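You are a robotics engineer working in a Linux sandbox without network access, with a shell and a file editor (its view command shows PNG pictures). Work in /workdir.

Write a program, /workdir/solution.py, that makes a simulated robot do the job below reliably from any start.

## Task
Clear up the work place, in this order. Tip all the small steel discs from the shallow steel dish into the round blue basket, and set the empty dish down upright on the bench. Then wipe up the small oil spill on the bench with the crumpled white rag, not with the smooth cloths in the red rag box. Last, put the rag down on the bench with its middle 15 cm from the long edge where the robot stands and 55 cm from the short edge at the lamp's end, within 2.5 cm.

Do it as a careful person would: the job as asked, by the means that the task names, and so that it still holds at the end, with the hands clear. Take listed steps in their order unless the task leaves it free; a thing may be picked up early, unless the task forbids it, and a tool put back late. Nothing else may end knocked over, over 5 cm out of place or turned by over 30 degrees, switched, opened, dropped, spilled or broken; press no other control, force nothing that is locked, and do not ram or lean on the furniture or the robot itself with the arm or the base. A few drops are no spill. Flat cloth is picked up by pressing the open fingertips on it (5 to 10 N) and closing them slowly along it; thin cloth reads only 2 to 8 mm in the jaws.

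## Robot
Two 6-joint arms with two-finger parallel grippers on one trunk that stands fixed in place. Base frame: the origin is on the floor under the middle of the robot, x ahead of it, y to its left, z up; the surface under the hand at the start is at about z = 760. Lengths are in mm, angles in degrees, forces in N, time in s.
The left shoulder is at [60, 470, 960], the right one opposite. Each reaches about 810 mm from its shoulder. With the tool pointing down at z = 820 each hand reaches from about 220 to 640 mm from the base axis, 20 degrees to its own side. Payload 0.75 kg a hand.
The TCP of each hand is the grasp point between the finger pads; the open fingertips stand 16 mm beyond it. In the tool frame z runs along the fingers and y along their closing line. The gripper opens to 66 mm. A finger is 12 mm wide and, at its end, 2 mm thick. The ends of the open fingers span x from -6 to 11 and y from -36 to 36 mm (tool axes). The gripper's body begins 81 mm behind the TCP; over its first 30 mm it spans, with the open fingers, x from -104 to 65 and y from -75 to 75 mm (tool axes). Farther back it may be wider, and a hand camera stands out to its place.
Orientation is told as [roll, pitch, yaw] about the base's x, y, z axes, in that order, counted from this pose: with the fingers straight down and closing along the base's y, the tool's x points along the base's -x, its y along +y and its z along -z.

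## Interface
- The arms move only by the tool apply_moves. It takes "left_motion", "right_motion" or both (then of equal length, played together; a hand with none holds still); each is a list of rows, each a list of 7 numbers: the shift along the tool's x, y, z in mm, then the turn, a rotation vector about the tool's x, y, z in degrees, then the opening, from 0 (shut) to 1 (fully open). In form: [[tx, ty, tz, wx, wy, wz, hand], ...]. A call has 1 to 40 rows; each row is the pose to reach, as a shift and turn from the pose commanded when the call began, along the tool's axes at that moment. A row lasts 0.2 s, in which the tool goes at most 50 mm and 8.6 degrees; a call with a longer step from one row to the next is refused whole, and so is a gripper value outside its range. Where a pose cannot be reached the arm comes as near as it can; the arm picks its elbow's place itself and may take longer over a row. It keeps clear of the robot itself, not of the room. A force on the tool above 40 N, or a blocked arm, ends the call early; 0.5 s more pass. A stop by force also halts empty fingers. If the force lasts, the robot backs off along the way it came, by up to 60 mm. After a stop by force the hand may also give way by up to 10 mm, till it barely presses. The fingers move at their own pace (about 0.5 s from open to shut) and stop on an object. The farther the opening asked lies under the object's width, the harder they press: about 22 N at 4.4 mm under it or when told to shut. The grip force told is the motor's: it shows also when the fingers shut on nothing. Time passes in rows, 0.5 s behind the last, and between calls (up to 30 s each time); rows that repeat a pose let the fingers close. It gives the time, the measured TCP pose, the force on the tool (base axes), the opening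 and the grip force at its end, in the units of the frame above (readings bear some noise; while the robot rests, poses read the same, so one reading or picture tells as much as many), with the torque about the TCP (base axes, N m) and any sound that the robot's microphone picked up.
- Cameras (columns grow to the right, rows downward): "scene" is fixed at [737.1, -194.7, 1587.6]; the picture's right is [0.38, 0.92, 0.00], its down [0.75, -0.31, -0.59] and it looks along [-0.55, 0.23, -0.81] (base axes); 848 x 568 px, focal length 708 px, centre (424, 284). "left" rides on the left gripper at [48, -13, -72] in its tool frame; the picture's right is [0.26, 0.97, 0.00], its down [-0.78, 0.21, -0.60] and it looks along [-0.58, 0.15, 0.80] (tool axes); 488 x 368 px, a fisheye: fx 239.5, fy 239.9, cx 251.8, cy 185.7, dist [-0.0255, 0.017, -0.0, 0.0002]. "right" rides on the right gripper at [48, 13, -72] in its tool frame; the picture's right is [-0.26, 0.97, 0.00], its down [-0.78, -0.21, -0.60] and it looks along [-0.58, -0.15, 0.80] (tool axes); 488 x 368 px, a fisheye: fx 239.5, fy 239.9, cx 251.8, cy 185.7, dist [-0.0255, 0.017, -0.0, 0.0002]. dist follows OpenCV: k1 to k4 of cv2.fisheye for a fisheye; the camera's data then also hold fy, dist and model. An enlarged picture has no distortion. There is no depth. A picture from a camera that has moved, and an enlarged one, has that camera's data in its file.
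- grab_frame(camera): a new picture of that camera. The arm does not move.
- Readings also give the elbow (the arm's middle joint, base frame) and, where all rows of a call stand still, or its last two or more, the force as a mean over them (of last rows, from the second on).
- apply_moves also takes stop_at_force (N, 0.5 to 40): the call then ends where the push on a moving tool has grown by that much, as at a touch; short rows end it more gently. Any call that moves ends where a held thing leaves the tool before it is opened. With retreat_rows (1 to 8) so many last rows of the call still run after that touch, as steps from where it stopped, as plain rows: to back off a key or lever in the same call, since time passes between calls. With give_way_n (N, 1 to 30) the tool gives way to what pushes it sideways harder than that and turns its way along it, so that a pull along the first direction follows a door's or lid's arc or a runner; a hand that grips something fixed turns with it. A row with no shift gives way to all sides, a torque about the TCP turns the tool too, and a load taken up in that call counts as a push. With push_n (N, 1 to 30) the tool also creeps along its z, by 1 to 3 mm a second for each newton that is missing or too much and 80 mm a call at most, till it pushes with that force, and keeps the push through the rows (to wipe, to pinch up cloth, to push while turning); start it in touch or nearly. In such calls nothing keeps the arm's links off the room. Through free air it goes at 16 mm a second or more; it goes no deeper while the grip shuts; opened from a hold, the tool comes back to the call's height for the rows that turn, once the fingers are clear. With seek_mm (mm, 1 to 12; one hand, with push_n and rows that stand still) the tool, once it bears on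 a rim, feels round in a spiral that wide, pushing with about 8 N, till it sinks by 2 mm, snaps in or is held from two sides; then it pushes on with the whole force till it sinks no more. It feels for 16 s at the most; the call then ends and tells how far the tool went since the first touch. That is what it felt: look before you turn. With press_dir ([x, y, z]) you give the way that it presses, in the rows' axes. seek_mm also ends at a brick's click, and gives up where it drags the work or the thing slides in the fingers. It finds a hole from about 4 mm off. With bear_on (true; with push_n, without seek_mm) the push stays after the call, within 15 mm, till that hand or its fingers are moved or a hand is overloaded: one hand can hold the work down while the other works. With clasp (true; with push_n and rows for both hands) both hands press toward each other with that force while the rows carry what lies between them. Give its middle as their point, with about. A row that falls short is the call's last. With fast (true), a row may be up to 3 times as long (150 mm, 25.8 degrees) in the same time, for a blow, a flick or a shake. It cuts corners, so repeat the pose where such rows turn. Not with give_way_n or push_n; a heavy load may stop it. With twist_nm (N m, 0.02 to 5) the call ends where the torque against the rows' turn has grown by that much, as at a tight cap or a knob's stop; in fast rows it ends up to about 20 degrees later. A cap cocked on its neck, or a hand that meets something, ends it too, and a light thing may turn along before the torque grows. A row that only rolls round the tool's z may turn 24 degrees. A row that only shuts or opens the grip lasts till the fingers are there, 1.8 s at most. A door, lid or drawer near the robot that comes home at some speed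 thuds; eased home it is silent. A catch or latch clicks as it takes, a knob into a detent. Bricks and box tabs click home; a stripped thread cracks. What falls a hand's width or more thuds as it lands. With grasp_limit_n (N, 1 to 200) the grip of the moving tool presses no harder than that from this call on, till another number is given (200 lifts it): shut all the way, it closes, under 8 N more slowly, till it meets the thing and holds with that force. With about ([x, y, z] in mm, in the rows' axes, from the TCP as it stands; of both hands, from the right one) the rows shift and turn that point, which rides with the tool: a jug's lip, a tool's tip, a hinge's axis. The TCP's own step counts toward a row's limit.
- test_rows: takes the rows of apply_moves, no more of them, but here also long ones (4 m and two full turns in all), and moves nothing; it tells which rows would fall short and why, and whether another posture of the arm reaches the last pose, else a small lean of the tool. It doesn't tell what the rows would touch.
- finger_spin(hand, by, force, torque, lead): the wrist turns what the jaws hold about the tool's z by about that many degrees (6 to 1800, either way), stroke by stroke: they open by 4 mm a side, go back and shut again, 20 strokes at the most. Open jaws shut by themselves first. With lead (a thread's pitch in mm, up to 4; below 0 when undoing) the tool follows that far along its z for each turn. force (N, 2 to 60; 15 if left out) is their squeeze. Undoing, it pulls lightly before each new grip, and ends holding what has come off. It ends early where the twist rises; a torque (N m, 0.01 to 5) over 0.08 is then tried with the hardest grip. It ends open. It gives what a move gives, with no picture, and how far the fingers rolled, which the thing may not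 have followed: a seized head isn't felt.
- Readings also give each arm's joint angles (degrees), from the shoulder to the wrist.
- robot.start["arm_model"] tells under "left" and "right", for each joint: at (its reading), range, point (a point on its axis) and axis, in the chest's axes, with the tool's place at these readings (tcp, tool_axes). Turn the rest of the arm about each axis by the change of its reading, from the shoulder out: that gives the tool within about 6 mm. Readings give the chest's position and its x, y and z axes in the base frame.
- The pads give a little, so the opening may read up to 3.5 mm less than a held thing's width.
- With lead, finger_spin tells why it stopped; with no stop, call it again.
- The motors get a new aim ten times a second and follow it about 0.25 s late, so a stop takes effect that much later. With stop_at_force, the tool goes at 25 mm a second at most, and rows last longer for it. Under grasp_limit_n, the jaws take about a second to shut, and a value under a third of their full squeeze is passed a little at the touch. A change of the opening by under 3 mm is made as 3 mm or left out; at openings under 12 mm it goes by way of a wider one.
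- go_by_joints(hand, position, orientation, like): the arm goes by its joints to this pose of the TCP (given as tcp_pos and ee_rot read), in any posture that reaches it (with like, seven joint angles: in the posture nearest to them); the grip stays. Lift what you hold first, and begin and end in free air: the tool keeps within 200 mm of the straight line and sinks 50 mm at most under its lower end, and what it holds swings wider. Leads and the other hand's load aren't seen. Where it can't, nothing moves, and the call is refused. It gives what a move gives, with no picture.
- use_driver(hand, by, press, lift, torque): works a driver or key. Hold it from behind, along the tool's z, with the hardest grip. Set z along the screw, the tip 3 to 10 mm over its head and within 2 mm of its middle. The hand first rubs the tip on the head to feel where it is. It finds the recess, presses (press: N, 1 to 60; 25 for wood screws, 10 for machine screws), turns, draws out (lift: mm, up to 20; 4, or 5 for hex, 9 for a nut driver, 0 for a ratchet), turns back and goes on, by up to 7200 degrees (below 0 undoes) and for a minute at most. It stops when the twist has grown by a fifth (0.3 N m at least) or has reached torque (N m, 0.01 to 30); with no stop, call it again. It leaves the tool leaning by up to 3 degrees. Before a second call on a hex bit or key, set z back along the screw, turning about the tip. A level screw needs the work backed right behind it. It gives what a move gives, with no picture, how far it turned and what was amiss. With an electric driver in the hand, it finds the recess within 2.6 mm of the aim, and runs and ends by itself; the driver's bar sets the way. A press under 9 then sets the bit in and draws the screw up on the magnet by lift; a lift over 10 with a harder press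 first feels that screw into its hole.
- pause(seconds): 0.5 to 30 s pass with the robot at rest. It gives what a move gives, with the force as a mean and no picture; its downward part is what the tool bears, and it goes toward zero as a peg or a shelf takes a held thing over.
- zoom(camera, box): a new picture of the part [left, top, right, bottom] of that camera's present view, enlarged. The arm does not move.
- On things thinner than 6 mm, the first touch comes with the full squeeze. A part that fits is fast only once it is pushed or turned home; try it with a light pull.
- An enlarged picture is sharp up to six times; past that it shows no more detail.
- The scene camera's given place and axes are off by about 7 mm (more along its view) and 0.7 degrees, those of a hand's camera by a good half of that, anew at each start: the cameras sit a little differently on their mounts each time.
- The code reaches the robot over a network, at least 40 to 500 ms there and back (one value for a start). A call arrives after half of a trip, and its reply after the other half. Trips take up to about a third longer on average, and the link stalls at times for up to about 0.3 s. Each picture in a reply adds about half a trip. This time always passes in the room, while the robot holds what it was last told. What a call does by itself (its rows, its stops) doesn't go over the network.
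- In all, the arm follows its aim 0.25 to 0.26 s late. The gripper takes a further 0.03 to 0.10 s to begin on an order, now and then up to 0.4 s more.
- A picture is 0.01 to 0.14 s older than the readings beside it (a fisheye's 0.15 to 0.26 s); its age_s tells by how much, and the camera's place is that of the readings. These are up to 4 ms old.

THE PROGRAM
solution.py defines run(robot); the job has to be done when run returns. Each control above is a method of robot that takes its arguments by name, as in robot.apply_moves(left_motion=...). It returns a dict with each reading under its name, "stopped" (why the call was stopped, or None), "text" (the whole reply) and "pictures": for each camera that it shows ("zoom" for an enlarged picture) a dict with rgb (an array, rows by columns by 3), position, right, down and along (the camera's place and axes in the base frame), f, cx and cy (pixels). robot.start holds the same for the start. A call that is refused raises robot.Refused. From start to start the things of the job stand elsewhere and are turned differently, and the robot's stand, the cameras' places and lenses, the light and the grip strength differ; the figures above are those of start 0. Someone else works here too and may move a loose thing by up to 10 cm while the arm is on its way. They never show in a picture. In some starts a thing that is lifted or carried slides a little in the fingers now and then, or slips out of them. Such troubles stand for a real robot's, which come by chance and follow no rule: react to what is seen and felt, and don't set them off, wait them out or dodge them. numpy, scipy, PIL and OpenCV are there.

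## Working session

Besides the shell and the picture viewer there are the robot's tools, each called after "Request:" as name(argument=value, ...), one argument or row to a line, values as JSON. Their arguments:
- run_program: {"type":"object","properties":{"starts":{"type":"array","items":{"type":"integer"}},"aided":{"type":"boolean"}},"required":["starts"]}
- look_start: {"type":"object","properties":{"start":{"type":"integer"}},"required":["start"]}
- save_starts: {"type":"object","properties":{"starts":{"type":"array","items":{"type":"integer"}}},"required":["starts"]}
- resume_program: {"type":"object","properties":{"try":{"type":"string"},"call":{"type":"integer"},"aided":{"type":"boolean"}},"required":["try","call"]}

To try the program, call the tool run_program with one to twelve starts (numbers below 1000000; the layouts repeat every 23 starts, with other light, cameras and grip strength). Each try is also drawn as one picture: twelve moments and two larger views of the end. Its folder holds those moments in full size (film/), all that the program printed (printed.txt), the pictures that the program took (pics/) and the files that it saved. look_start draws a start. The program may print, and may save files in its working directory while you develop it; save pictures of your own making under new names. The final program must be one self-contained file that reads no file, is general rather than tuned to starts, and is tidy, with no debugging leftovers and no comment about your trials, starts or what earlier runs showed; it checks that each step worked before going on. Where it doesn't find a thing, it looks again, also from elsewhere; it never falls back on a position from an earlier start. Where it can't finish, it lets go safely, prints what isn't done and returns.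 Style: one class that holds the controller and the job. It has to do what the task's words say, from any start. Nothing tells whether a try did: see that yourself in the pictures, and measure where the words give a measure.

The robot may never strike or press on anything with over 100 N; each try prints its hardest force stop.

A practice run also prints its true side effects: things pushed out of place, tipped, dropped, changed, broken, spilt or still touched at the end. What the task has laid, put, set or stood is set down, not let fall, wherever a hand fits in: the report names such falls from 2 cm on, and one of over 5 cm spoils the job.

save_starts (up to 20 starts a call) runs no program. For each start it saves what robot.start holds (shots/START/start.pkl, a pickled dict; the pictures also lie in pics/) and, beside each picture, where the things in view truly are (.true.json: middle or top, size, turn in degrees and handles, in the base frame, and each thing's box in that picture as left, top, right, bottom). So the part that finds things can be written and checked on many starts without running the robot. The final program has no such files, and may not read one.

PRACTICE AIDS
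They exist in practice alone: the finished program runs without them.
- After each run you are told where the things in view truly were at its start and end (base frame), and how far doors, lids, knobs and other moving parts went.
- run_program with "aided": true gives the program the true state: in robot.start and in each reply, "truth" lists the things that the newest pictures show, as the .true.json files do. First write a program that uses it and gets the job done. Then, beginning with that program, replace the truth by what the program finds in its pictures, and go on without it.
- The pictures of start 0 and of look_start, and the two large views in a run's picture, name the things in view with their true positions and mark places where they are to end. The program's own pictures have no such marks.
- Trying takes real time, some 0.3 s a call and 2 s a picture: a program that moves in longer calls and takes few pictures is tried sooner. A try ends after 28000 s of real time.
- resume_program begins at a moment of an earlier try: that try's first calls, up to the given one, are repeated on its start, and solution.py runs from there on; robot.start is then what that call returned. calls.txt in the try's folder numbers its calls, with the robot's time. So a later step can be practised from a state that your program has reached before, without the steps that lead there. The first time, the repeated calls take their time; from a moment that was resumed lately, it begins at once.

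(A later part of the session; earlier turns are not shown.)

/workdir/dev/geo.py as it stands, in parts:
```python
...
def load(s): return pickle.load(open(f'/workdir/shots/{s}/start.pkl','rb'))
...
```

```bash
cd /workdir; ls -la . dev runs; cat dev/core.py
```

```text
.:
total 32
drwxr-xr-x  7 agent agent 4096 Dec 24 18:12 .
drwxr-xr-x 22 root  root  4096 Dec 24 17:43 ..
drwxr-xr-x  2 agent agent 4096 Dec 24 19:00 dev
drwxr-xr-x  2 agent agent 4096 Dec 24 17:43 pics
drwxr-xr-x  6 agent agent 4096 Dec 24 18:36 runs
drwxr-xr-x 42 agent agent 4096 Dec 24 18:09 shots
-rw-r--r--  1 agent agent 3166 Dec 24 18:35 solution.py
drwxr-xr-x  3 agent agent 4096 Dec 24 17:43 start0

dev:
total 20840
drwxr-xr-x 2 agent agent    4096 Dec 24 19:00 .
drwxr-xr-x 7 agent agent    4096 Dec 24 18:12 ..
-rw-r--r-- 1 agent agent    1107 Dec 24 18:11 camerr.py
-rw-r--r-- 1 agent agent   22666 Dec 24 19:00 core.py
-rw-r--r-- 1 agent agent     861 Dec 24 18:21 fing.py
-rw-r--r-- 1 agent agent    2025 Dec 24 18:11 geo.py
-rw-r--r-- 1 agent agent 3221315 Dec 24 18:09 h.png
-rw-r--r-- 1 agent agent    2389 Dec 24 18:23 jm.py
-rw-r--r-- 1 agent agent    1527 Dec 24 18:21 kin.py
-rw-r--r-- 1 agent agent    2535 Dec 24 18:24 lib0.py
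-rw-r--r-- 1 agent agent 4313175 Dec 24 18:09 m0.png
-rw-r--r-- 1 agent agent 4287595 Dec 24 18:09 m12.png
-rw-r--r-- 1 agent agent 3995726 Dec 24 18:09 m18.png
-rw-r--r-- 1 agent agent 4147717 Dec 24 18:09 m6.png
-rw-r--r-- 1 agent agent    3752 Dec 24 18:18 pose.py
-rw-r--r-- 1 agent agent    4785 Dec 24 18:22 rapid.py
-rw-r--r-- 1 agent agent    1100 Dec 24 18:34 sheet.py
-rw-r--r-- 1 agent agent     731 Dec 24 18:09 summ.py
-rw-r--r-- 1 agent agent 1270574 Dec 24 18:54 t.png
-rw-r--r-- 1 agent agent     941 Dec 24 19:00 t_core.py
-rw-r--r-- 1 agent agent    1075 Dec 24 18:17 tex.py
-rw-r--r-- 1 agent agent    1606 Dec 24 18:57 tips.py

runs:
total 24
drwxr-xr-x 6 agent agent 4096 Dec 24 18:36 .
drwxr-xr-x 7 agent agent 4096 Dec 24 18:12 ..
drwxr-xr-x 3 agent agent 4096 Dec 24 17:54 002_start1
drwxr-xr-x 4 agent agent 4096 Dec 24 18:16 004_start0
drwxr-xr-x 4 agent agent 4096 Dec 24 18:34 005_start0
drwxr-xr-x 4 agent agent 4096 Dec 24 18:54 006_start0
"""Clear up the work place: tip the discs into the basket, wipe up the oil, lay the rag down.

The arms' readings are off by some degrees, so every picture also refines a filter that holds
the joint offsets, the camera mounts and the places of the bench's edges, the basket and the
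dish. All poses below are true poses in that map; they become commands only when an arm moves.
Lengths are in mm, angles in degrees.
"""
from types import SimpleNamespace

import cv2
import numpy as np
from scipy.ndimage import map_coordinates
from scipy.spatial.transform import Rotation

UP = np.array([0.0, 0.0, 1.0])
FINGERS_DOWN = np.diag([-1.0, 1.0, -1.0])
FULL_OPENING = 66.0
TIP_LENGTH = 16.0                       # fingertips beyond the TCP
TIP_CORNER = np.array([7.3, 34.0, 16.0])  # corner of an open fingertip, as the hand camera sees it
JOINTS = [0, 1, 3, 4, 5, 6]             # the readings that belong to real joints

BENCH_Z = 760.0
RIMS = {"dish": (55.0, BENCH_Z + 23.0), "basket": (82.0, BENCH_Z + 62.0)}  # radius, height

# Layout of the filter's state. Each arm has joint offsets, a camera mount error and some play.
ARM_STATE = {"left": 0, "right": 18}
OFFSETS, MOUNT, PLAY = np.arange(6), np.arange(6, 12), np.arange(12, 18)
MAP_STATE = {"long": [36], "short": [37], "basket": [39, 40], "dish": [41, 42]}
SKEW = 38
PLAY_SPREAD = np.array([2.0, 2.0, 2.5, 0.3, 0.3, 0.2])
ARM_SPREAD = np.r_[1.2, 2.0, 2.5, 2.5, 3.5, 3.5, 3.5, 3.5, 5.0, 0.3, 0.3, 0.3, PLAY_SPREAD]
UNKNOWN = 300.0


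def turn(degrees):
    """Rotation matrix of a rotation vector."""
    return cv2.Rodrigues(np.radians(np.asarray(degrees, float)))[0]


def turn_of(axes):
    """Rotation vector of a rotation matrix."""
    return Rotation.from_matrix(axes).as_rotvec(degrees=True)


def frame(axes, origin):
    pose = np.eye(4)
    pose[:3, :3], pose[:3, 3] = axes, origin
    return pose


def place(pose, points):
    """Points given in the frame `pose`, told in the base frame."""
    return np.asarray(points, float) @ pose[:3, :3].T + pose[:3, 3]


def shifted(pose, by):
    return frame(pose[:3, :3], pose[:3, 3] + by)


def unit(vectors):
    return vectors / (np.linalg.norm(vectors, axis=-1, keepdims=True) + 1e-12)


def heading(degrees):
    return np.array([np.cos(np.radians(degrees)), np.sin(np.radians(degrees)), 0.0])


def tool_at(xy, z, yaw=0.0, pitch=0.0):
    """Pose of a tool that points down, leant back by `pitch` and then turned by `yaw`."""
    return frame(turn(UP * yaw) @ turn([0, pitch, 0]) @ FINGERS_DOWN, [xy[0], xy[1], z])


def between(first, last, step, step_turn):
    """Evenly spaced poses that lead from `first` to `last`."""
    way, swing = last[:3, 3] - first[:3, 3], turn_of(last[:3, :3] @ first[:3, :3].T)
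    count = int(np.ceil(max(np.linalg.norm(way) / step, np.linalg.norm(swing) / step_turn, 1)))
    return [frame(turn(swing * t) @ first[:3, :3], first[:3, 3] + way * t)
            for t in np.arange(1, count + 1) / count]


def lens_angle(angle, dist):
    square = angle * angle
    return angle * (1 + square * (dist[0] + square * (dist[1] + square * (dist[2] + square * dist[3]))))


def project(view, points):
    """Pixels at which a picture shows these points."""
    local = (np.asarray(points, float) - view.pose[:3, 3]) @ view.pose[:3, :3]
    if view.dist is None:
        flat = local[..., :2] / np.maximum(local[..., 2:], 1e-3)
    else:
        aside = np.linalg.norm(local[..., :2], axis=-1, keepdims=True) + 1e-9
        flat = local[..., :2] / aside * lens_angle(np.arctan2(aside, local[..., 2:]), view.dist)
    return flat * view.focal + view.centre


def sight_lines(view, pixels):
    """Directions of these pixels in the camera's own axes."""
    flat = (np.asarray(pixels, float) - view.centre) / view.focal
    if view.dist is None:
        return unit(np.concatenate([flat, np.ones_like(flat[..., :1])], -1))
    bent = np.linalg.norm(flat, axis=-1, keepdims=True) + 1e-9
    angle = bent
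    for _ in range(4):
        angle = angle * bent / lens_angle(angle, view.dist)
    return np.concatenate([flat / bent * np.sin(angle), np.cos(angle)], -1)


def on_level(camera, lines, z):
    """Where sight lines meet the level z; those that pass over it land far away."""
    rays = lines @ camera[:3, :3].T
    return camera[:2, 3] + rays[..., :2] * (camera[2, 3] - z) / np.maximum(-rays[..., 2:], 1e-3)


def edge_points(view, channel, z, least):
    """Sub-pixel edges of a channel, laid on the level z, with the direction in which it rises."""
    smooth = cv2.GaussianBlur(channel, (0, 0), 1.0)
    slope = np.dstack([cv2.Sobel(smooth, -1, 1, 0), cv2.Sobel(smooth, -1, 0, 1)]) / 8
    size = np.linalg.norm(slope, axis=2)
    rows, cols = np.nonzero((size > least) & ~view.hidden)
    pixels, across, here = np.c_[cols, rows], unit(slope[rows, cols]), size[rows, cols]
    back, ahead = (map_coordinates(size, (pixels + s * across).T[::-1], order=1) for s in (-1, 1))
    peak = (here >= back) & (here > ahead)
    offset = 0.5 * (back - ahead)[peak] / (back - 2 * here + ahead)[peak]
    across = across[peak]
    pixels = pixels[peak] + 0.5 + offset[:, None] * across
    lines = sight_lines(view, pixels)
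    points = on_level(view.pose, lines, z)
    step, along = (on_level(view.pose, sight_lines(view, pixels + d), z) - points
                   for d in (across, across[:, ::-1] * [-1, 1]))
    normals = unit(along[:, ::-1] * [-1, 1])
    grain = np.sum(step * normals, 1)
    steep = lines @ view.pose[2, :3] < -0.35
    return SimpleNamespace(lines=lines[steep], points=points[steep], grain=np.abs(grain)[steep],
                           normals=(normals * np.sign(grain)[:, None])[steep], z=z)


def some_of(edges, chosen, most=30):
    index = np.flatnonzero(chosen)
    index = index[np.argsort(np.arctan2(*(edges.points[index] - edges.points[index].mean(0) + 1e-3).T))]
    index = index[np.linspace(0, len(index) - 1, min(most, len(index))).astype(int)]
    return SimpleNamespace(lines=edges.lines[index], points=edges.points[index],
                           grain=edges.grain[index], z=edges.z)


def circles(edges, radius):
    """Circles of about this radius whose edges rise inward: (share of the round seen, centre, edges)."""
    votes = edges.points + radius * edges.normals
    counts, xs, ys = np.histogram2d(*votes.T, bins=[np.arange(100, 900, 4), np.arange(-700, 900, 4)],
                                    weights=np.minimum(edges.grain, 3))
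    counts = cv2.GaussianBlur(counts, (0, 0), 1.2)
    found = []
    for _ in range(5):
        row, col = np.unravel_index(counts.argmax(), counts.shape)
        cv2.circle(counts, (int(col), int(row)), 10, 0, -1)
        centre, size = np.array([xs[row], ys[col]]) + 2.0, radius
        for gate in (9, 6, 4, 2.5, 2, 2):
            inward = unit(centre - edges.points)
            off = np.linalg.norm(centre - edges.points, axis=1) - size
            on = (np.abs(off) < gate) & (np.sum(inward * edges.normals, 1) > 0.96)
            system = np.r_[np.c_[-inward[on], np.ones(on.sum())], np.eye(3) * 0.3]
            change = np.linalg.lstsq(system, np.r_[off[on], 0, 0, 0.3 * (radius - size)], rcond=None)[0]
            centre, size = centre + change[:2], size + change[2]
        sectors, members = np.unique(np.degrees(np.arctan2(*inward[on].T)) // 10, return_counts=True)
        share = np.sum(members * np.median(edges.grain[on]) > 0.08 * radius) / 36 if on.any() else 0
        if share > 0.3 and abs(size / radius - 1) < 0.08:
            found.append((share, centre, some_of(edges, on)))
    return sorted(found, key=lambda circle: -circle[0])


def border(edges, inward, top):
    """The straight edge that has all of the bench's `top` on its side `inward` (an angle), or None."""
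    facing = edges.normals @ heading(inward)[:2] > 0.95
    best, most = None, 30
    for angle in inward + np.arange(-9, 9.1, 0.5):
        normal = heading(angle)[:2]
        depth = edges.points @ normal
        near = facing & (np.abs(depth - np.percentile(top @ normal, 0.1)) < 20)
        for level in np.unique(np.round(depth[near] / 2) * 2):
            on = near & (np.abs(depth - level) < 1 + 0.5 * edges.grain)
            if on.sum() > most and np.ptp(edges.points[on] @ heading(angle + 90)[:2]) > 120:
                best, most = on, on.sum()
    return None if best is None else some_of(edges, best)


def colours(rgb):
    """Masks of the bench's green, the basket's blue and of white or grey."""
    red, green, blue = cv2.GaussianBlur(rgb.astype(np.float32), (0, 0), 0.8).transpose(2, 0, 1)
    return SimpleNamespace(
        bench=(green - red > 0.2 * green + 8) & (np.abs(blue - green) < 0.45 * (green - red)),
        blue=(blue - green > 0.17 * blue + 5) & (blue - red > 0.3 * blue),
        white=(red > 80) & (np.abs(green - red) < 0.19 * green) & (np.abs(blue - green) < 0.2 * green))


class Unfinished(Exception):
    """A step of the job cannot be done."""


class ClearUp:
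    def __init__(self, robot):
        self.robot = robot
        self.reading = robot.start
        self.model = robot.start["arm_model"]
        self.chest = np.array(robot.start["chest position"], float)
        self.aim = {hand: self.read_pose(hand) for hand in ARM_STATE}
        self.opening = {hand: 1.0 for hand in ARM_STATE}
        self.last_look = dict(self.aim)
        self.mount_known = set()
        self.mapped = set()
        self.state = np.zeros(43)
        self.cover = np.diag(np.r_[ARM_SPREAD, ARM_SPREAD, UNKNOWN, UNKNOWN, 3.0, [UNKNOWN] * 4] ** 2)
        for hand in ARM_STATE:
            self.assume_small_tip_error(hand)

    # Kinematics

    def read_pose(self, hand):
        axes = Rotation.from_euler("xyz", self.reading[hand + "_ee_rot"], degrees=True).as_matrix()
        return frame(axes @ FINGERS_DOWN, self.reading[hand + "_tcp_pos"])

    def read_joints(self, hand):
        return np.array(self.reading[hand + "_joint angles"], float)[JOINTS]

    def forward(self, hand, joints):
        """The tool's pose at these joint angles, and its change for a degree of each joint."""
        model, pose = self.model[hand], frame(np.eye(3), self.chest)
        axes, points = [], []
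        for index, angle in zip(JOINTS, joints):
            axis, point = unit(np.array(model["axis"][index])), np.array(model["point"][index])
            axes.append(pose[:3, :3] @ axis)
            points.append(place(pose, point))
            swing = turn(axis * (angle - model["at"][index]))
            pose = pose @ frame(swing, point - swing @ point)
        pose = pose @ frame(turn(turn_of(np.transpose(model["tool_axes"]))), model["tcp"])
        return pose, np.c_[np.radians(np.cross(axes, pose[:3, 3] - np.array(points))), axes].T

    def inverse(self, hand, target, joints=None):
        """Joint angles near `joints` (or with the elbow up) that reach a pose, or None."""
        if joints is None:
            reach = target[:3, 3] - self.shoulder(hand)
            side = -1 if hand == "left" else 1
            waist = side * np.degrees(np.arctan2(reach[1], reach[0]))
            yaw = np.degrees(np.arctan2(-target[0, 1], target[1, 1]))
            joints = np.array([waist, 15, 95, 0, 70, (waist - side * yaw + 180) % 360 - 180])
        for _ in range(40):
            pose, jacobian = self.forward(hand, joints)
            miss = np.r_[target[:3, 3] - pose[:3, 3], turn_of(target[:3, :3] @ pose[:3, :3].T)]
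            if np.abs(miss).max() < 0.1:
                low, high = np.array(self.model[hand]["range"])[JOINTS].T
                return joints if np.all((joints > low + 6) & (joints < high - 6)) and joints[2] > 22 else None
            change = np.linalg.solve(jacobian.T @ jacobian + 0.002 * np.eye(6), jacobian.T @ miss)
            joints = joints + change * min(1, 20 / np.abs(change).max())
        return None

    def shoulder(self, hand):
        return self.chest + self.model[hand]["point"][1]

    def true_pose(self, hand, joints, read, state):
        """Where the tool truly is when it reads `read` at these joint angles."""
        arm = state[ARM_STATE[hand]:]
        pose = self.forward(hand, joints + arm[OFFSETS])[0] @ np.linalg.inv(self.forward(hand, joints)[0]) @ read
        return frame(turn(arm[PLAY][3:]) @ pose[:3, :3], pose[:3, 3] + arm[PLAY][:3])

    def tool(self, hand):
        return self.true_pose(hand, self.read_joints(hand), self.read_pose(hand), self.state)

    def joints_for(self, hand, pose, near=None):
        """The joint readings at which the tool truly has this pose, or None."""
        arm = self.state[ARM_STATE[hand]:]
        bare = frame(turn(-arm[PLAY][3:]) @ pose[:3, :3], pose[:3, 3] - arm[PLAY][:3])
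        joints = self.inverse(hand, bare, None if near is None else near + arm[OFFSETS])
        return None if joints is None else joints - arm[OFFSETS]

    def joint_path(self, hand, poses, near):
        """Joint readings along a row of close poses, or None where the arm cannot follow smoothly."""
        path = []
        for pose in poses:
            joints = self.joints_for(hand, pose, near)
            if joints is None or (path and np.abs(joints - near).max() > 25):
                return None
            path.append(joints)
            near = joints
        return path

    # The filter

    def assume_small_tip_error(self, hand):
        """The joints' offsets turn the tool by degrees but shift it by only some millimetres."""
        side = 1 if hand == "left" else -1
        jacobian = self.forward(hand, self.inverse(hand, tool_at((380, 150 * side), BENCH_Z + 150)))[1]
        index = ARM_STATE[hand] + OFFSETS
        self.fuse(lambda state: jacobian[:3] @ state[index] / 7.0, index)

    def fuse(self, misfit, index, gate=np.inf):
        """Update the state by a misfit (in standard deviations) unless it surprises by over `gate`."""
        state, cover = self.state.copy(), self.cover
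        for _ in range(3):
            miss, jacobian = misfit(state), np.zeros((len(misfit(state)), len(state)))
            for i in index:
                jacobian[:, i] = (misfit(state + 0.01 * np.eye(len(state))[i]) - miss) / 0.01
            news = jacobian @ (state - self.state) - miss
            spread = jacobian @ cover @ jacobian.T + np.eye(len(miss))
            gain = np.linalg.solve(spread, jacobian @ cover).T
            state = self.state + gain @ news
        if news @ np.linalg.solve(spread, news) > gate:
            return False
        cover = cover - gain @ spread @ gain.T
        self.state, self.cover = state, (cover + cover.T) / 2
        return True

    def forget(self, name):
        index = MAP_STATE[name]
        self.cover[index, :] = self.cover[:, index] = 0
        self.cover[index, index] = UNKNOWN ** 2
        self.mapped.discard(name)

    def where(self, name):
        return self.state[MAP_STATE[name]].copy()

    def inside(self, name, points, state=None):
        """How far points lie inside an edge of the bench or a rim."""
        state = self.state if state is None else state
        if name in RIMS:
            return RIMS[name][0] - np.linalg.norm(points - state[MAP_STATE[name]], axis=-1)
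        inward = heading(state[SKEW] + (0 if name == "long" else -90))[:2]
        return points @ inward - state[MAP_STATE[name][0]]

    def camera_pose(self, view, state):
        mount = state[ARM_STATE[view.hand] + MOUNT]
        mounted = frame(turn(mount[3:]) @ view.mounted[:3, :3], view.mounted[:3, 3] + mount[:3])
        return self.true_pose(view.hand, view.joints, view.read, state) @ mounted

    def fuse_edges(self, view, name, edges):
        """Refine the map and the arm's errors by one thing's edges. A rim may have been moved."""
        def misfit(state):
            points = on_level(self.camera_pose(view, state), edges.lines, edges.z)
            return self.inside(name, points, state) / edges.grain

        index = np.r_[ARM_STATE[view.hand] + np.arange(18), MAP_STATE[name], SKEW]
        if name in self.mapped and not self.fuse(misfit, index, gate=30):
            if name not in RIMS:
                return False
            self.forget(name)
        if name not in self.mapped:
            if name in RIMS:
                self.state[MAP_STATE[name]] = edges.centre
            else:
                self.state[MAP_STATE[name]] += self.inside(name, edges.points).mean()
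            if not self.fuse(misfit, index, gate=30):
                return False
            self.mapped.add(name)
        view.pose = self.camera_pose(view, self.state)
        return True

    def fuse_fingertips(self, view):
        """Find the camera's place on the hand from the corners of the open fingertips."""
        corners, seen = TIP_CORNER * [[1, -1, 1], [1, 1, 1]], []
        tool = self.tool(view.hand)
        light = cv2.GaussianBlur(view.rgb.max(2).astype(np.float32), (0, 0), 0.7)
        for corner in corners:
            guess, beyond = project(view, place(tool, [corner, corner + [1, 0, 1]]))
            left, top = np.round(guess).astype(int) - 32
            patch = cv2.resize(light[top:top + 64, left:left + 64], None, fx=4, fy=4)
            dark, bright = np.percentile(patch, [8, 60])
            finger = cv2.morphologyEx((patch < dark + 0.4 * (bright - dark)).astype(np.uint8), cv2.MORPH_OPEN,
                                      cv2.getStructuringElement(cv2.MORPH_ELLIPSE, (9, 9)))
            count, labels, stats, _ = cv2.connectedComponentsWithStats(finger)
            if count < 2 or bright - dark < 35:
                return
            pixels = np.argwhere(labels == 1 + stats[1:, cv2.CC_STAT_AREA].argmax())[:, ::-1]
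            out = pixels @ unit(beyond - guess)
            seen.append((pixels[out > out.max() - 1.5].mean(0) + 0.5) / 4 + [left, top])

        def misfit(state):
            camera = SimpleNamespace(**{**vars(view), "pose": self.camera_pose(view, state)})
            tips = place(self.true_pose(view.hand, view.joints, view.read, state), corners)
            return (project(camera, tips) - seen).ravel()

        if self.fuse(misfit, ARM_STATE[view.hand] + MOUNT, gate=20):
            self.mount_known.add(view.hand)
            view.pose = self.camera_pose(view, self.state)

    # Seeing

    def view_of(self, hand, picture):
        """A hand camera's picture with its true pose and the mask of what the hand hides."""
        read = self.read_pose(hand)
        given = frame(turn(turn_of(np.c_[picture["right"], picture["down"], picture["along"]])), picture["position"])
        view = SimpleNamespace(
            hand=hand, rgb=picture["rgb"], joints=self.read_joints(hand), read=read, seen=set(),
            mounted=np.linalg.inv(read) @ given, centre=np.array([picture["cx"], picture["cy"]]),
            focal=np.array([picture["f"], picture.get("fy", picture["f"])]),
            dist=picture["dist"] if picture.get("model") == "fisheye" else None)
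        view.pose = self.camera_pose(view, self.state)
        if hand not in self.mount_known and view.dist is not None and self.opening[hand] == 1:
            self.fuse_fingertips(view)
        hidden = np.zeros(view.rgb.shape[:2], np.uint8)
        half = self.reading[hand + "_width"] / 2
        for side in (-1, 1):
            finger = [[x, side * (half + y), z] for low, high, thick, z in
                      ((-5, 9, 4, 18), (-18, 33, 35, -42), (-25, 30, 45, -62)) for x in (low, high) for y in (-1, thick)]
            outline = project(view, place(self.tool(hand), finger)).clip(-1e4, 1e4)
            cv2.fillConvexPoly(hidden, cv2.convexHull(outline.astype(np.int32)), 1)
        margin = 9 if hand in self.mount_known else 35
        view.hidden = cv2.dilate(hidden, np.ones((margin, margin), np.uint8), borderValue=1) > 0
        if view.dist is not None:
            rows, cols = np.indices(hidden.shape)
            view.hidden |= (np.hypot(cols - view.centre[0], rows - view.centre[1]) > 245) | (rows > 0.9 * len(rows))
        view.colours = colours(view.rgb)
        return view

    def register(self, view, names):
        """Find these things in a picture and refine the map, and with it the picture's pose."""
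        now, before = view.read, self.last_look[view.hand]
        moved = np.linalg.norm(now[:3, 3] - before[:3, 3]) + 3 * np.linalg.norm(turn_of(now[:3, :3] @ before[:3, :3].T))
        keep, index = np.exp(-0.02 - moved / 400), ARM_STATE[view.hand] + PLAY
        self.last_look[view.hand] = now
        self.state[index] *= keep
        self.cover[index, :] *= keep
        self.cover[:, index] *= keep
        self.cover[index, index] += (1 - keep ** 2) * PLAY_SPREAD ** 2
        view.pose = self.camera_pose(view, self.state)
        for name in names:
            edges = self.find_rim(view, name) if name in RIMS else self.find_border(view, name)
            if edges is not None and self.fuse_edges(view, name, edges):
                view.seen.add(name)

    def find_border(self, view, name):
        red, green, _ = view.rgb.astype(np.float32).transpose(2, 0, 1)
        plain = cv2.erode((view.colours.bench & ~view.hidden).astype(np.uint8), np.ones((3, 3), np.uint8))
        lines = sight_lines(view, np.argwhere(plain)[::5, ::-1] + 0.5)
        top = on_level(view.pose, lines[lines @ view.pose[2, :3] < -0.3], BENCH_Z)
        if len(top) < 500:
            return None
        return border(edge_points(view, green - red, BENCH_Z, 5), 0 if name == "long" else -90, top)

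    def find_rim(self, view, name):
        radius, z = RIMS[name]
        red, green, blue = view.rgb.astype(np.float32).transpose(2, 0, 1)
        edges = edge_points(view, red - green if name == "dish" else blue - green, z, 4)
        for share, centre, rim in circles(edges, radius):
            inner = self.sample(view, view.colours.white if name == "dish" else view.colours.blue,
                                [[*(centre + radius * part * heading(a)[:2]), z]
                                 for a in range(0, 360, 10) for part in ((0.3, 0.6) if name == "dish" else (0.95,))])
            shown = self.sample(view, view.hidden, [[*(centre + radius * heading(a)[:2]), z] for a in range(0, 360, 10)])
            if len(inner) > 8 and inner.mean() > 0.5 and share > 0.6 * len(shown) / 36:
                rim.centre = centre
                return rim
        return None

    @staticmethod
    def sample(view, image, points):
        """An image's values at those of the points that the picture shows."""
        cols, rows = np.floor(project(view, points)).T
        shown = (rows >= 0) & (rows < image.shape[0]) & (cols >= 0) & (cols < image.shape[1])
        rows, cols = rows[shown].astype(int), cols[shown].astype(int)
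        return image[rows, cols][~view.hidden[rows, cols]]
```

```bash
cd /workdir; cat dev/t_core.py; cat dev/lib0.py; cat dev/sheet.py; cat dev/geo.py; cat solution.py
```

```text
import sys,time
from core import *
from geo import load,truth,save
np.set_printoptions(precision=1,suppress=True,linewidth=200)
E=[];M=[]
for s in range(40):
    d=load(s); j=ClearUp(SimpleNamespace(start=d)); t=time.time()
    T={x['name']:np.array(x['centre'][:2]) for c in('scene','left','right') for x in truth(s,c) if 'centre' in x}
    off=T['blue basket']-[445,40]; out=f'{s:2d}'
    for h in('left','right'):
        v=j.view_of(h,d['pictures'][h]); j.register(v,['basket','dish','long']+(['short'] if h=='left' else [])); out+=f' {h[0]}:{"".join(sorted(n[0] for n in v.seen)):4s}'
    M.append([j.state[6:9],j.state[24:27]])
    print(out,len(j.mount_known),'bask',j.where('basket')-T['blue basket'],'dish',j.where('dish')-T['steel sample dish'],'goal in',j.inside('long',off+[345,270]).round(1),j.inside('short',off+[345,270]).round(1),'skew',j.state[SKEW].round(1),round(time.time()-t,1))
M=np.array(M); print(M.mean(0),M.std(0))
import numpy as np, pickle, time
from scipy.spatial.transform import Rotation as Rot
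R0=np.diag([-1.,1,-1])
def Rm(e): return Rot.from_euler('xyz',e,degrees=True).as_matrix()@R0
def Em(R): return Rot.from_matrix(R@R0).as_euler('xyz',degrees=True)
class B:
    def __init__(s,robot):
        s.r=robot; s.log=[robot.start]; s.st=robot.start; s.cmd={h:(np.array(s.st[h+'_tcp_pos']),Rm(s.st[h+'_ee_rot'])) for h in('left','right')}; s.op={'left':1,'right':1}; s.truth=robot.start.get('truth')
    def rec(s,tag,r,h=None):
        r=dict(r); r['tag']=tag; s.log.append(r)
        if 'truth' in r: s.truth=r['truth']
        if 'time_s' in r:
            s.st=r
            extra=[l for l in r['text'].split('\n') if not l.startswith(('left_','right_','chest','time_s','left joints','right joints'))]
            print(f"{r['time_s']:5.1f} {tag:8s}",r[h+'_tcp_pos'],r[h+'_ee_rot'],'F',r[h+'_contact_force'],'w',r[h+'_width'],r[h+'_gripper_force'],r['stopped'] or '',extra or '')
        return r
    def pos(s,h): return np.array(s.st[h+'_tcp_pos'])
    def go(s,h,p,e):
        r=s.rec('go',s.r.go_by_joints(hand=h,position=[float(x) for x in p],orientation=[float(x) for x in e]),h); s.cmd[h]=(np.array(p,float),Rm(e)); return r
    def pic(s,h): return s.rec('pic_'+h,s.r.grab_frame(camera=h))
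    def path(s,h,poses,op=None,step=30,turn=6,hold=0,tag='mv',**kw):
        p0,Q0=s.cmd[h]; rows=[]; p,Q=p0,Q0; o=s.op[h] if op is None else op
        for p1,Q1 in poses:
            p1=np.array(p1,float); Q1=Q if Q1 is None else Q1; rv=Rot.from_matrix(Q.T@Q1).as_rotvec()
            n=int(max(1,np.ceil(np.linalg.norm(p1-p)/step),np.ceil(np.degrees(np.linalg.norm(rv))/turn)))
            for t in np.arange(1,n+1)/n:
                rows.append([*(Q0.T@(p+t*(p1-p)-p0)),*np.degrees(Rot.from_matrix(Q0.T@Q@Rot.from_rotvec(t*rv).as_matrix()).as_rotvec()),o])
            p,Q=p1,Q1
        rows+=[rows[-1]]*hold
        r=s.rec(tag,s.r.apply_moves(**{h+'_motion':[[float(x) for x in w] for w in rows]},**kw),h); s.op[h]=o
        s.cmd[h]=(p,Q) if not r['stopped'] else (s.pos(h),Q)
        if 'push_n' in kw: s.cmd[h]=(np.r_[p[:2],s.pos(h)[2]],Q)
        return r
    def rel(s,h,d,**kw): return s.path(h,[(s.cmd[h][0]+d,None)],**kw)
    def grip(s,h,ops,tag='grip',**kw):
        r=s.rec(tag,s.r.apply_moves(**{h+'_motion':[[0,0,0,0,0,0,float(o)] for o in ops]},**kw),h); s.op[h]=ops[-1]; return r
    def thing(s,n): 
        return next((t for t in s.truth if t['name']==n),None)
    def save(s): pickle.dump(s.log,open('log.pkl','wb'))
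import sys,glob,cv2,numpy as np,os
# sheet.py rundir cols height [filter substrings or index range a:b]
d=sys.argv[1]; cols=int(sys.argv[2]); H=int(sys.argv[3]); sel=sys.argv[4:]
fs=sorted(glob.glob(f'/workdir/runs/{d}*/pics/*.png'))
def keep(f):
    b=os.path.basename(f); n=int(b.split('_')[0])
    if not sel: return n>0
    for s in sel:
        if ':' in s:
            a,c=s.split(':')
            if int(a)<=n<=int(c): return True
        elif s.isdigit():
            if n==int(s): return True
        elif s in b: return True
    return False
fs=[f for f in fs if keep(f)]
W=int(H*1.36); ims=[]
for f in fs:
    im=cv2.imread(f); k=min(H/im.shape[0],W/im.shape[1]); im=cv2.resize(im,None,fx=k,fy=k,interpolation=cv2.INTER_AREA if k<1 else cv2.INTER_CUBIC)
    o=np.zeros((H,W,3),np.uint8); o[:im.shape[0],:im.shape[1]]=im[:H,:W]; cv2.putText(o,os.path.basename(f)[:-4],(4,16),0,.55,(0,255,255),2); ims.append(o)
while len(ims)%cols: ims.append(np.zeros((H,W,3),np.uint8))
cv2.imwrite('/workdir/dev/t.png',np.vstack([np.hstack(ims[i:i+cols]) for i in range(0,len(ims),cols)]))
print(len(fs))
import numpy as np, cv2, json, pickle
from scipy.spatial.transform import Rotation as Rot
class Cam:
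    def __init__(s,p):
        s.rgb=p.get('rgb'); s.pos=np.array(p['position'],float)
        R=np.array([p['right'],p['down'],p['along']],float).T
        u,_,vt=np.linalg.svd(R); s.R=u@vt
        s.fx=p['f']; s.fy=p.get('fy',p['f']); s.cx=p['cx']; s.cy=p['cy']
        s.fish=p.get('model')=='fisheye'; s.k=np.array(p.get('dist',[0,0,0,0]),float)
    def proj(s,P):
        c=(np.asarray(P,float)-s.pos)@s.R
        if s.fish:
            r=np.hypot(c[...,0],c[...,1])+1e-12; th=np.arctan2(r,c[...,2]); t2=th*th
            td=th*(1+t2*(s.k[0]+t2*(s.k[1]+t2*(s.k[2]+t2*s.k[3]))))
            x=c[...,0]/r*td; y=c[...,1]/r*td
        else:
            z=np.where(c[...,2]>1,c[...,2],1e-3); x=c[...,0]/z; y=c[...,1]/z
        return np.stack([s.fx*x+s.cx,s.fy*y+s.cy],-1)
    def ray(s,uv):
        uv=np.asarray(uv,float); x=(uv[...,0]-s.cx)/s.fx; y=(uv[...,1]-s.cy)/s.fy
        if s.fish:
            td=np.hypot(x,y)+1e-12; th=td.copy()
            for _ in range(8):
                t2=th*th; th=td/(1+t2*(s.k[0]+t2*(s.k[1]+t2*(s.k[2]+t2*s.k[3]))))
            d=np.stack([x/td*np.sin(th),y/td*np.sin(th),np.cos(th)],-1)
        else:
            d=np.stack([x,y,np.ones_like(x)],-1); d/=np.linalg.norm(d,axis=-1,keepdims=True)
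        return d@s.R.T
    def hit(s,uv,z):
        d=s.ray(uv); return s.pos+d*((z-s.pos[2])/d[...,2])[...,None]
    def top(s,x0,x1,y0,y1,z=760,res=1.0):
        # rows: x increasing downward ; cols: y increasing to the right
        X,Y=np.meshgrid(np.arange(x0,x1,res),np.arange(y0,y1,res),indexing='ij')
        uv=s.proj(np.stack([X,Y,np.full_like(X,z)],-1)).astype(np.float32)
        return cv2.remap(s.rgb,uv[...,0],uv[...,1],cv2.INTER_LINEAR)
def load(s): return pickle.load(open(f'/workdir/shots/{s}/start.pkl','rb'))
def truth(s,c): return json.load(open(f'/workdir/shots/{s}/pics/000_{c}.true.json'))['things']
def save(n,im): cv2.imwrite(n,im[...,::-1] if im.ndim==3 else im)
import numpy as np, pickle, time
from scipy.spatial.transform import Rotation as Rot
R0=np.diag([-1.,1,-1])
def Rm(e): return Rot.from_euler('xyz',e,degrees=True).as_matrix()@R0
def Em(R): return Rot.from_matrix(R@R0).as_euler('xyz',degrees=True)
class B:
    def __init__(s,robot):
        s.r=robot; s.log=[robot.start]; s.st=robot.start; s.cmd={h:(np.array(s.st[h+'_tcp_pos']),Rm(s.st[h+'_ee_rot'])) for h in('left','right')}; s.op={'left':1,'right':1}; s.truth=robot.start.get('truth')
    def rec(s,tag,r,h=None):
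        r=dict(r); r['tag']=tag; s.log.append(r)
        if 'truth' in r: s.truth=r['truth']
        if 'time_s' in r:
            s.st=r
            extra=[l for l in r['text'].split('\n') if not l.startswith(('left_','right_','chest','time_s','left joints','right joints'))]
            print(f"{r['time_s']:5.1f} {tag:8s}",r[h+'_tcp_pos'],r[h+'_ee_rot'],'F',r[h+'_contact_force'],'w',r[h+'_width'],r[h+'_gripper_force'],r['stopped'] or '',extra or '')
        return r
    def pos(s,h): return np.array(s.st[h+'_tcp_pos'])
    def go(s,h,p,e):
        r=s.rec('go',s.r.go_by_joints(hand=h,position=[float(x) for x in p],orientation=[float(x) for x in e]),h); s.cmd[h]=(np.array(p,float),Rm(e)); return r
    def pic(s,h): return s.rec('pic_'+h,s.r.grab_frame(camera=h))
    def path(s,h,poses,op=None,step=30,turn=6,hold=0,tag='mv',**kw):
        p0,Q0=s.cmd[h]; rows=[]; p,Q=p0,Q0; o=s.op[h] if op is None else op
        for p1,Q1 in poses:
            p1=np.array(p1,float); Q1=Q if Q1 is None else Q1; rv=Rot.from_matrix(Q.T@Q1).as_rotvec()
            n=int(max(1,np.ceil(np.linalg.norm(p1-p)/step),np.ceil(np.degrees(np.linalg.norm(rv))/turn)))
            for t in np.arange(1,n+1)/n:
                rows.append([*(Q0.T@(p+t*(p1-p)-p0)),*np.degrees(Rot.from_matrix(Q0.T@Q@Rot.from_rotvec(t*rv).as_matrix()).as_rotvec()),o])
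            p,Q=p1,Q1
        rows+=[rows[-1]]*hold
        r=s.rec(tag,s.r.apply_moves(**{h+'_motion':[[float(x) for x in w] for w in rows]},**kw),h); s.op[h]=o
        s.cmd[h]=(p,Q) if not r['stopped'] else (s.pos(h),Q)
        if 'push_n' in kw: s.cmd[h]=(np.r_[p[:2],s.pos(h)[2]],Q)
        return r
    def rel(s,h,d,**kw): return s.path(h,[(s.cmd[h][0]+d,None)],**kw)
    def grip(s,h,ops,tag='grip',**kw):
        r=s.rec(tag,s.r.apply_moves(**{h+'_motion':[[0,0,0,0,0,0,float(o)] for o in ops]},**kw),h); s.op[h]=ops[-1]; return r
    def thing(s,n): 
        return next((t for t in s.truth if t['name']==n),None)
    def save(s): pickle.dump(s.log,open('log.pkl','wb'))
def run(robot):
    b=B(robot); h='right'; b.op[h]=0
    try:
        for k in range(5):
            b.go(h,(292,-150,900),(0,0,0))
            b.go(h,(292,-50,830),(0,0,0))
            b.rel(h,[0,0,-70],step=4,stop_at_force=5,tag='touch')
            p=b.cmd[h][0]
            b.path(h,[(p+d,None) for d in ([-15,45,0],[-15,-45,0],[0,-45,0],[0,45,0],[15,45,0],[15,-45,0],[0,0,0])],step=15,push_n=5,tag='wipe')
            b.rel(h,[0,0,120],tag='lift');b.rel(h,[0,-120,0],tag='away')
            b.rec('zoom',robot.zoom(camera='scene',box=[330,315,480,415])); b.pic(h)
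            print(b.thing('white rag'))
    finally: b.save()
```

View /workdir/start0/pics/000_scene.png

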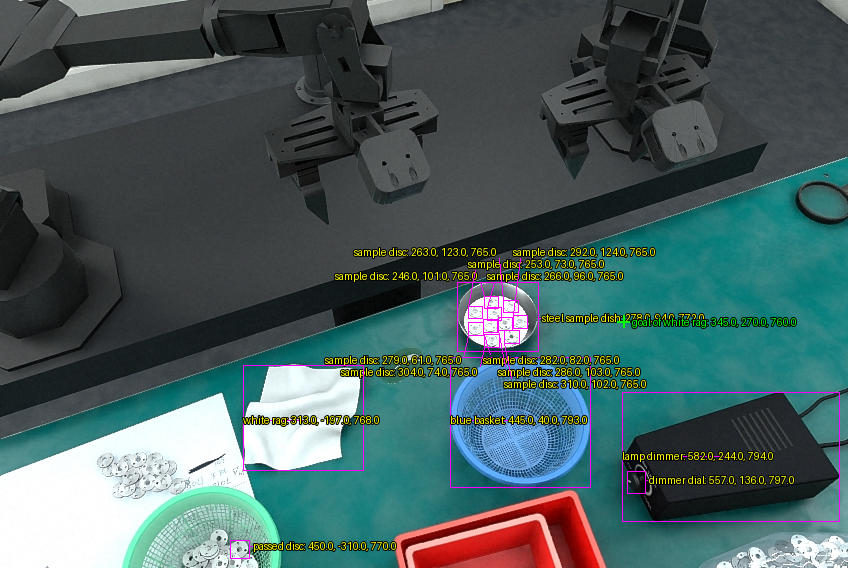

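```bash
cd /workdir; python3 dev/sheet.py 004 5 280; cat runs/004_start0/calls.txt | cut -c1-200 | head -80; cat shots/0/pics/000_scene.true.json | python3 -c "
import json,sys
d=json.load(sys.stdin)
print(d.keys())
for t in d['things']: print({k:v for k,v in t.items() if k!='box'})"
```

```text
28
1 0.8 s apply_moves
2 0.8 s test_rows
3 2.4 s go_by_joints
4 2.4 s grab_frame
5 3.4 s go_by_joints
6 3.5 s grab_frame
7 4.7 s go_by_joints
8 4.8 s grab_frame
9 6.0 s go_by_joints
10 6.1 s grab_frame
11 7.4 s go_by_joints
12 7.5 s grab_frame
13 8.7 s go_by_joints
14 8.7 s grab_frame
15 10.0 s go_by_joints
16 10.1 s grab_frame
17 12.2 s go_by_joints
18 12.3 s grab_frame
19 13.4 s go_by_joints
20 13.5 s grab_frame
21 15.1 s go_by_joints
22 15.1 s grab_frame
23 17.1 s go_by_joints
24 17.1 s grab_frame
25 18.5 s go_by_joints
26 18.6 s grab_frame
27 20.4 s go_by_joints
28 20.5 s grab_frame
29 22.0 s go_by_joints
30 22.1 s grab_frame
31 23.5 s go_by_joints
32 23.6 s grab_frame
33 25.2 s go_by_joints
34 25.2 s grab_frame
35 26.4 s go_by_joints
36 26.5 s grab_frame
37 27.9 s go_by_joints
38 28.0 s grab_frame
39 29.1 s go_by_joints
40 29.2 s grab_frame
41 30.4 s go_by_joints
42 30.5 s grab_frame
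43 31.9 s go_by_joints
44 32.0 s grab_frame
45 33.2 s go_by_joints
46 33.3 s grab_frame
47 34.4 s go_by_joints
48 34.6 s grab_frame
49 36.1 s go_by_joints
50 36.2 s grab_frame
51 38.2 s go_by_joints
52 38.2 s grab_frame
53 39.7 s go_by_joints
54 39.8 s grab_frame
55 39.9 s zoom
56 40.0 s zoom
dict_keys(['time_s', 'things'])
{'name': 'steel sample dish', 'centre': [278.0, 94.0, 772.0], 'size': [110.0, 107.0, 23.0], 'yaw': 168.0, 'tilt': 0, 'foot_top_z': [760.0, 783.0]}
{'name': 'blue basket', 'centre': [445.0, 40.0, 793.0], 'size': [166.0, 166.0, 66.0], 'yaw': -90.0, 'tilt': 0, 'foot_top_z': [760.0, 826.0]}
{'name': 'sample disc', 'centre': [266.0, 96.0, 765.0], 'size': [20.0, 20.0, 2.0], 'yaw': -95.0, 'tilt': 0, 'foot_top_z': [764.0, 766.0]}
{'name': 'sample disc', 'centre': [282.0, 82.0, 765.0], 'size': [20.0, 20.0, 2.0], 'yaw': -95.0, 'tilt': 0, 'foot_top_z': [764.0, 766.0]}
{'name': 'sample disc', 'centre': [286.0, 103.0, 765.0], 'size': [20.0, 20.0, 2.0], 'yaw': -130.0, 'tilt': 0, 'foot_top_z': [764.0, 766.0]}
{'name': 'sample disc', 'centre': [246.0, 101.0, 765.0], 'size': [20.0, 20.0, 2.0], 'yaw': -157.0, 'tilt': 0, 'foot_top_z': [764.0, 766.0]}
{'name': 'sample disc', 'centre': [253.0, 73.0, 765.0], 'size': [20.0, 20.0, 2.0], 'yaw': 175.0, 'tilt': 0, 'foot_top_z': [764.0, 766.0]}
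{'name': 'sample disc', 'centre': [279.0, 61.0, 765.0], 'size': [20.0, 20.0, 2.0], 'yaw': -146.0, 'tilt': 0, 'foot_top_z': [764.0, 766.0]}
{'name': 'sample disc', 'centre': [304.0, 74.0, 765.0], 'size': [20.0, 20.0, 2.0], 'yaw': -143.0, 'tilt': 0, 'foot_top_z': [764.0, 766.0]}
{'name': 'sample disc', 'centre': [310.0, 102.0, 765.0], 'size': [20.0, 20.0, 2.0], 'yaw': 174.0, 'tilt': 0, 'foot_top_z': [764.0, 766.0]}
{'name': 'sample disc', 'centre': [292.0, 124.0, 765.0], 'size': [20.0, 20.0, 2.0], 'yaw': 174.0, 'tilt': 0, 'foot_top_z': [764.0, 766.0]}
{'name': 'sample disc', 'centre': [263.0, 123.0, 765.0], 'size': [20.0, 20.0, 2.0], 'yaw': -72.0, 'tilt': 0, 'foot_top_z': [764.0, 766.0]}
{'name': 'white rag', 'centre': [313.0, -197.0, 768.0], 'corners': [[387.0, -169.0, 764.0], [282.0, -105.0, 760.0], [227.0, -219.0, 760.0], [348.0, -282.0, 760.0]], 'top_z': 787.0, 'own_corners': [[227.0, -219.0, 760.0], [348.0, -282.0, 760.0], [387.0, -169.0, 764.0], [282.0, -105.0, 760.0]], 'lies_open': 0.76}
{'name': 'dimmer dial', 'centre': [557.0, 136.0, 797.0], 'handles': [[557.0, 134.0, 797.0]], 'moves': 'turns', 'axis': [0.08, 1.0, 0.0], 'pivot': [558.0, 145.0, 797.0], 'now': 0.0, 'shut_open': [0.0, 270.0]}
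{'name': 'lamp dimmer', 'centre': [582.0, 244.0, 794.0], 'size': [114.0, 200.0, 68.0], 'yaw': -5.0, 'tilt': 0, 'foot_top_z': [760.0, 828.0]}
{'name': 'passed disc', 'centre': [450.0, -310.0, 770.0], 'size': [20.0, 20.0, 2.0], 'yaw': -61.0, 'tilt': 4, 'foot_top_z': [768.0, 771.0]}
```

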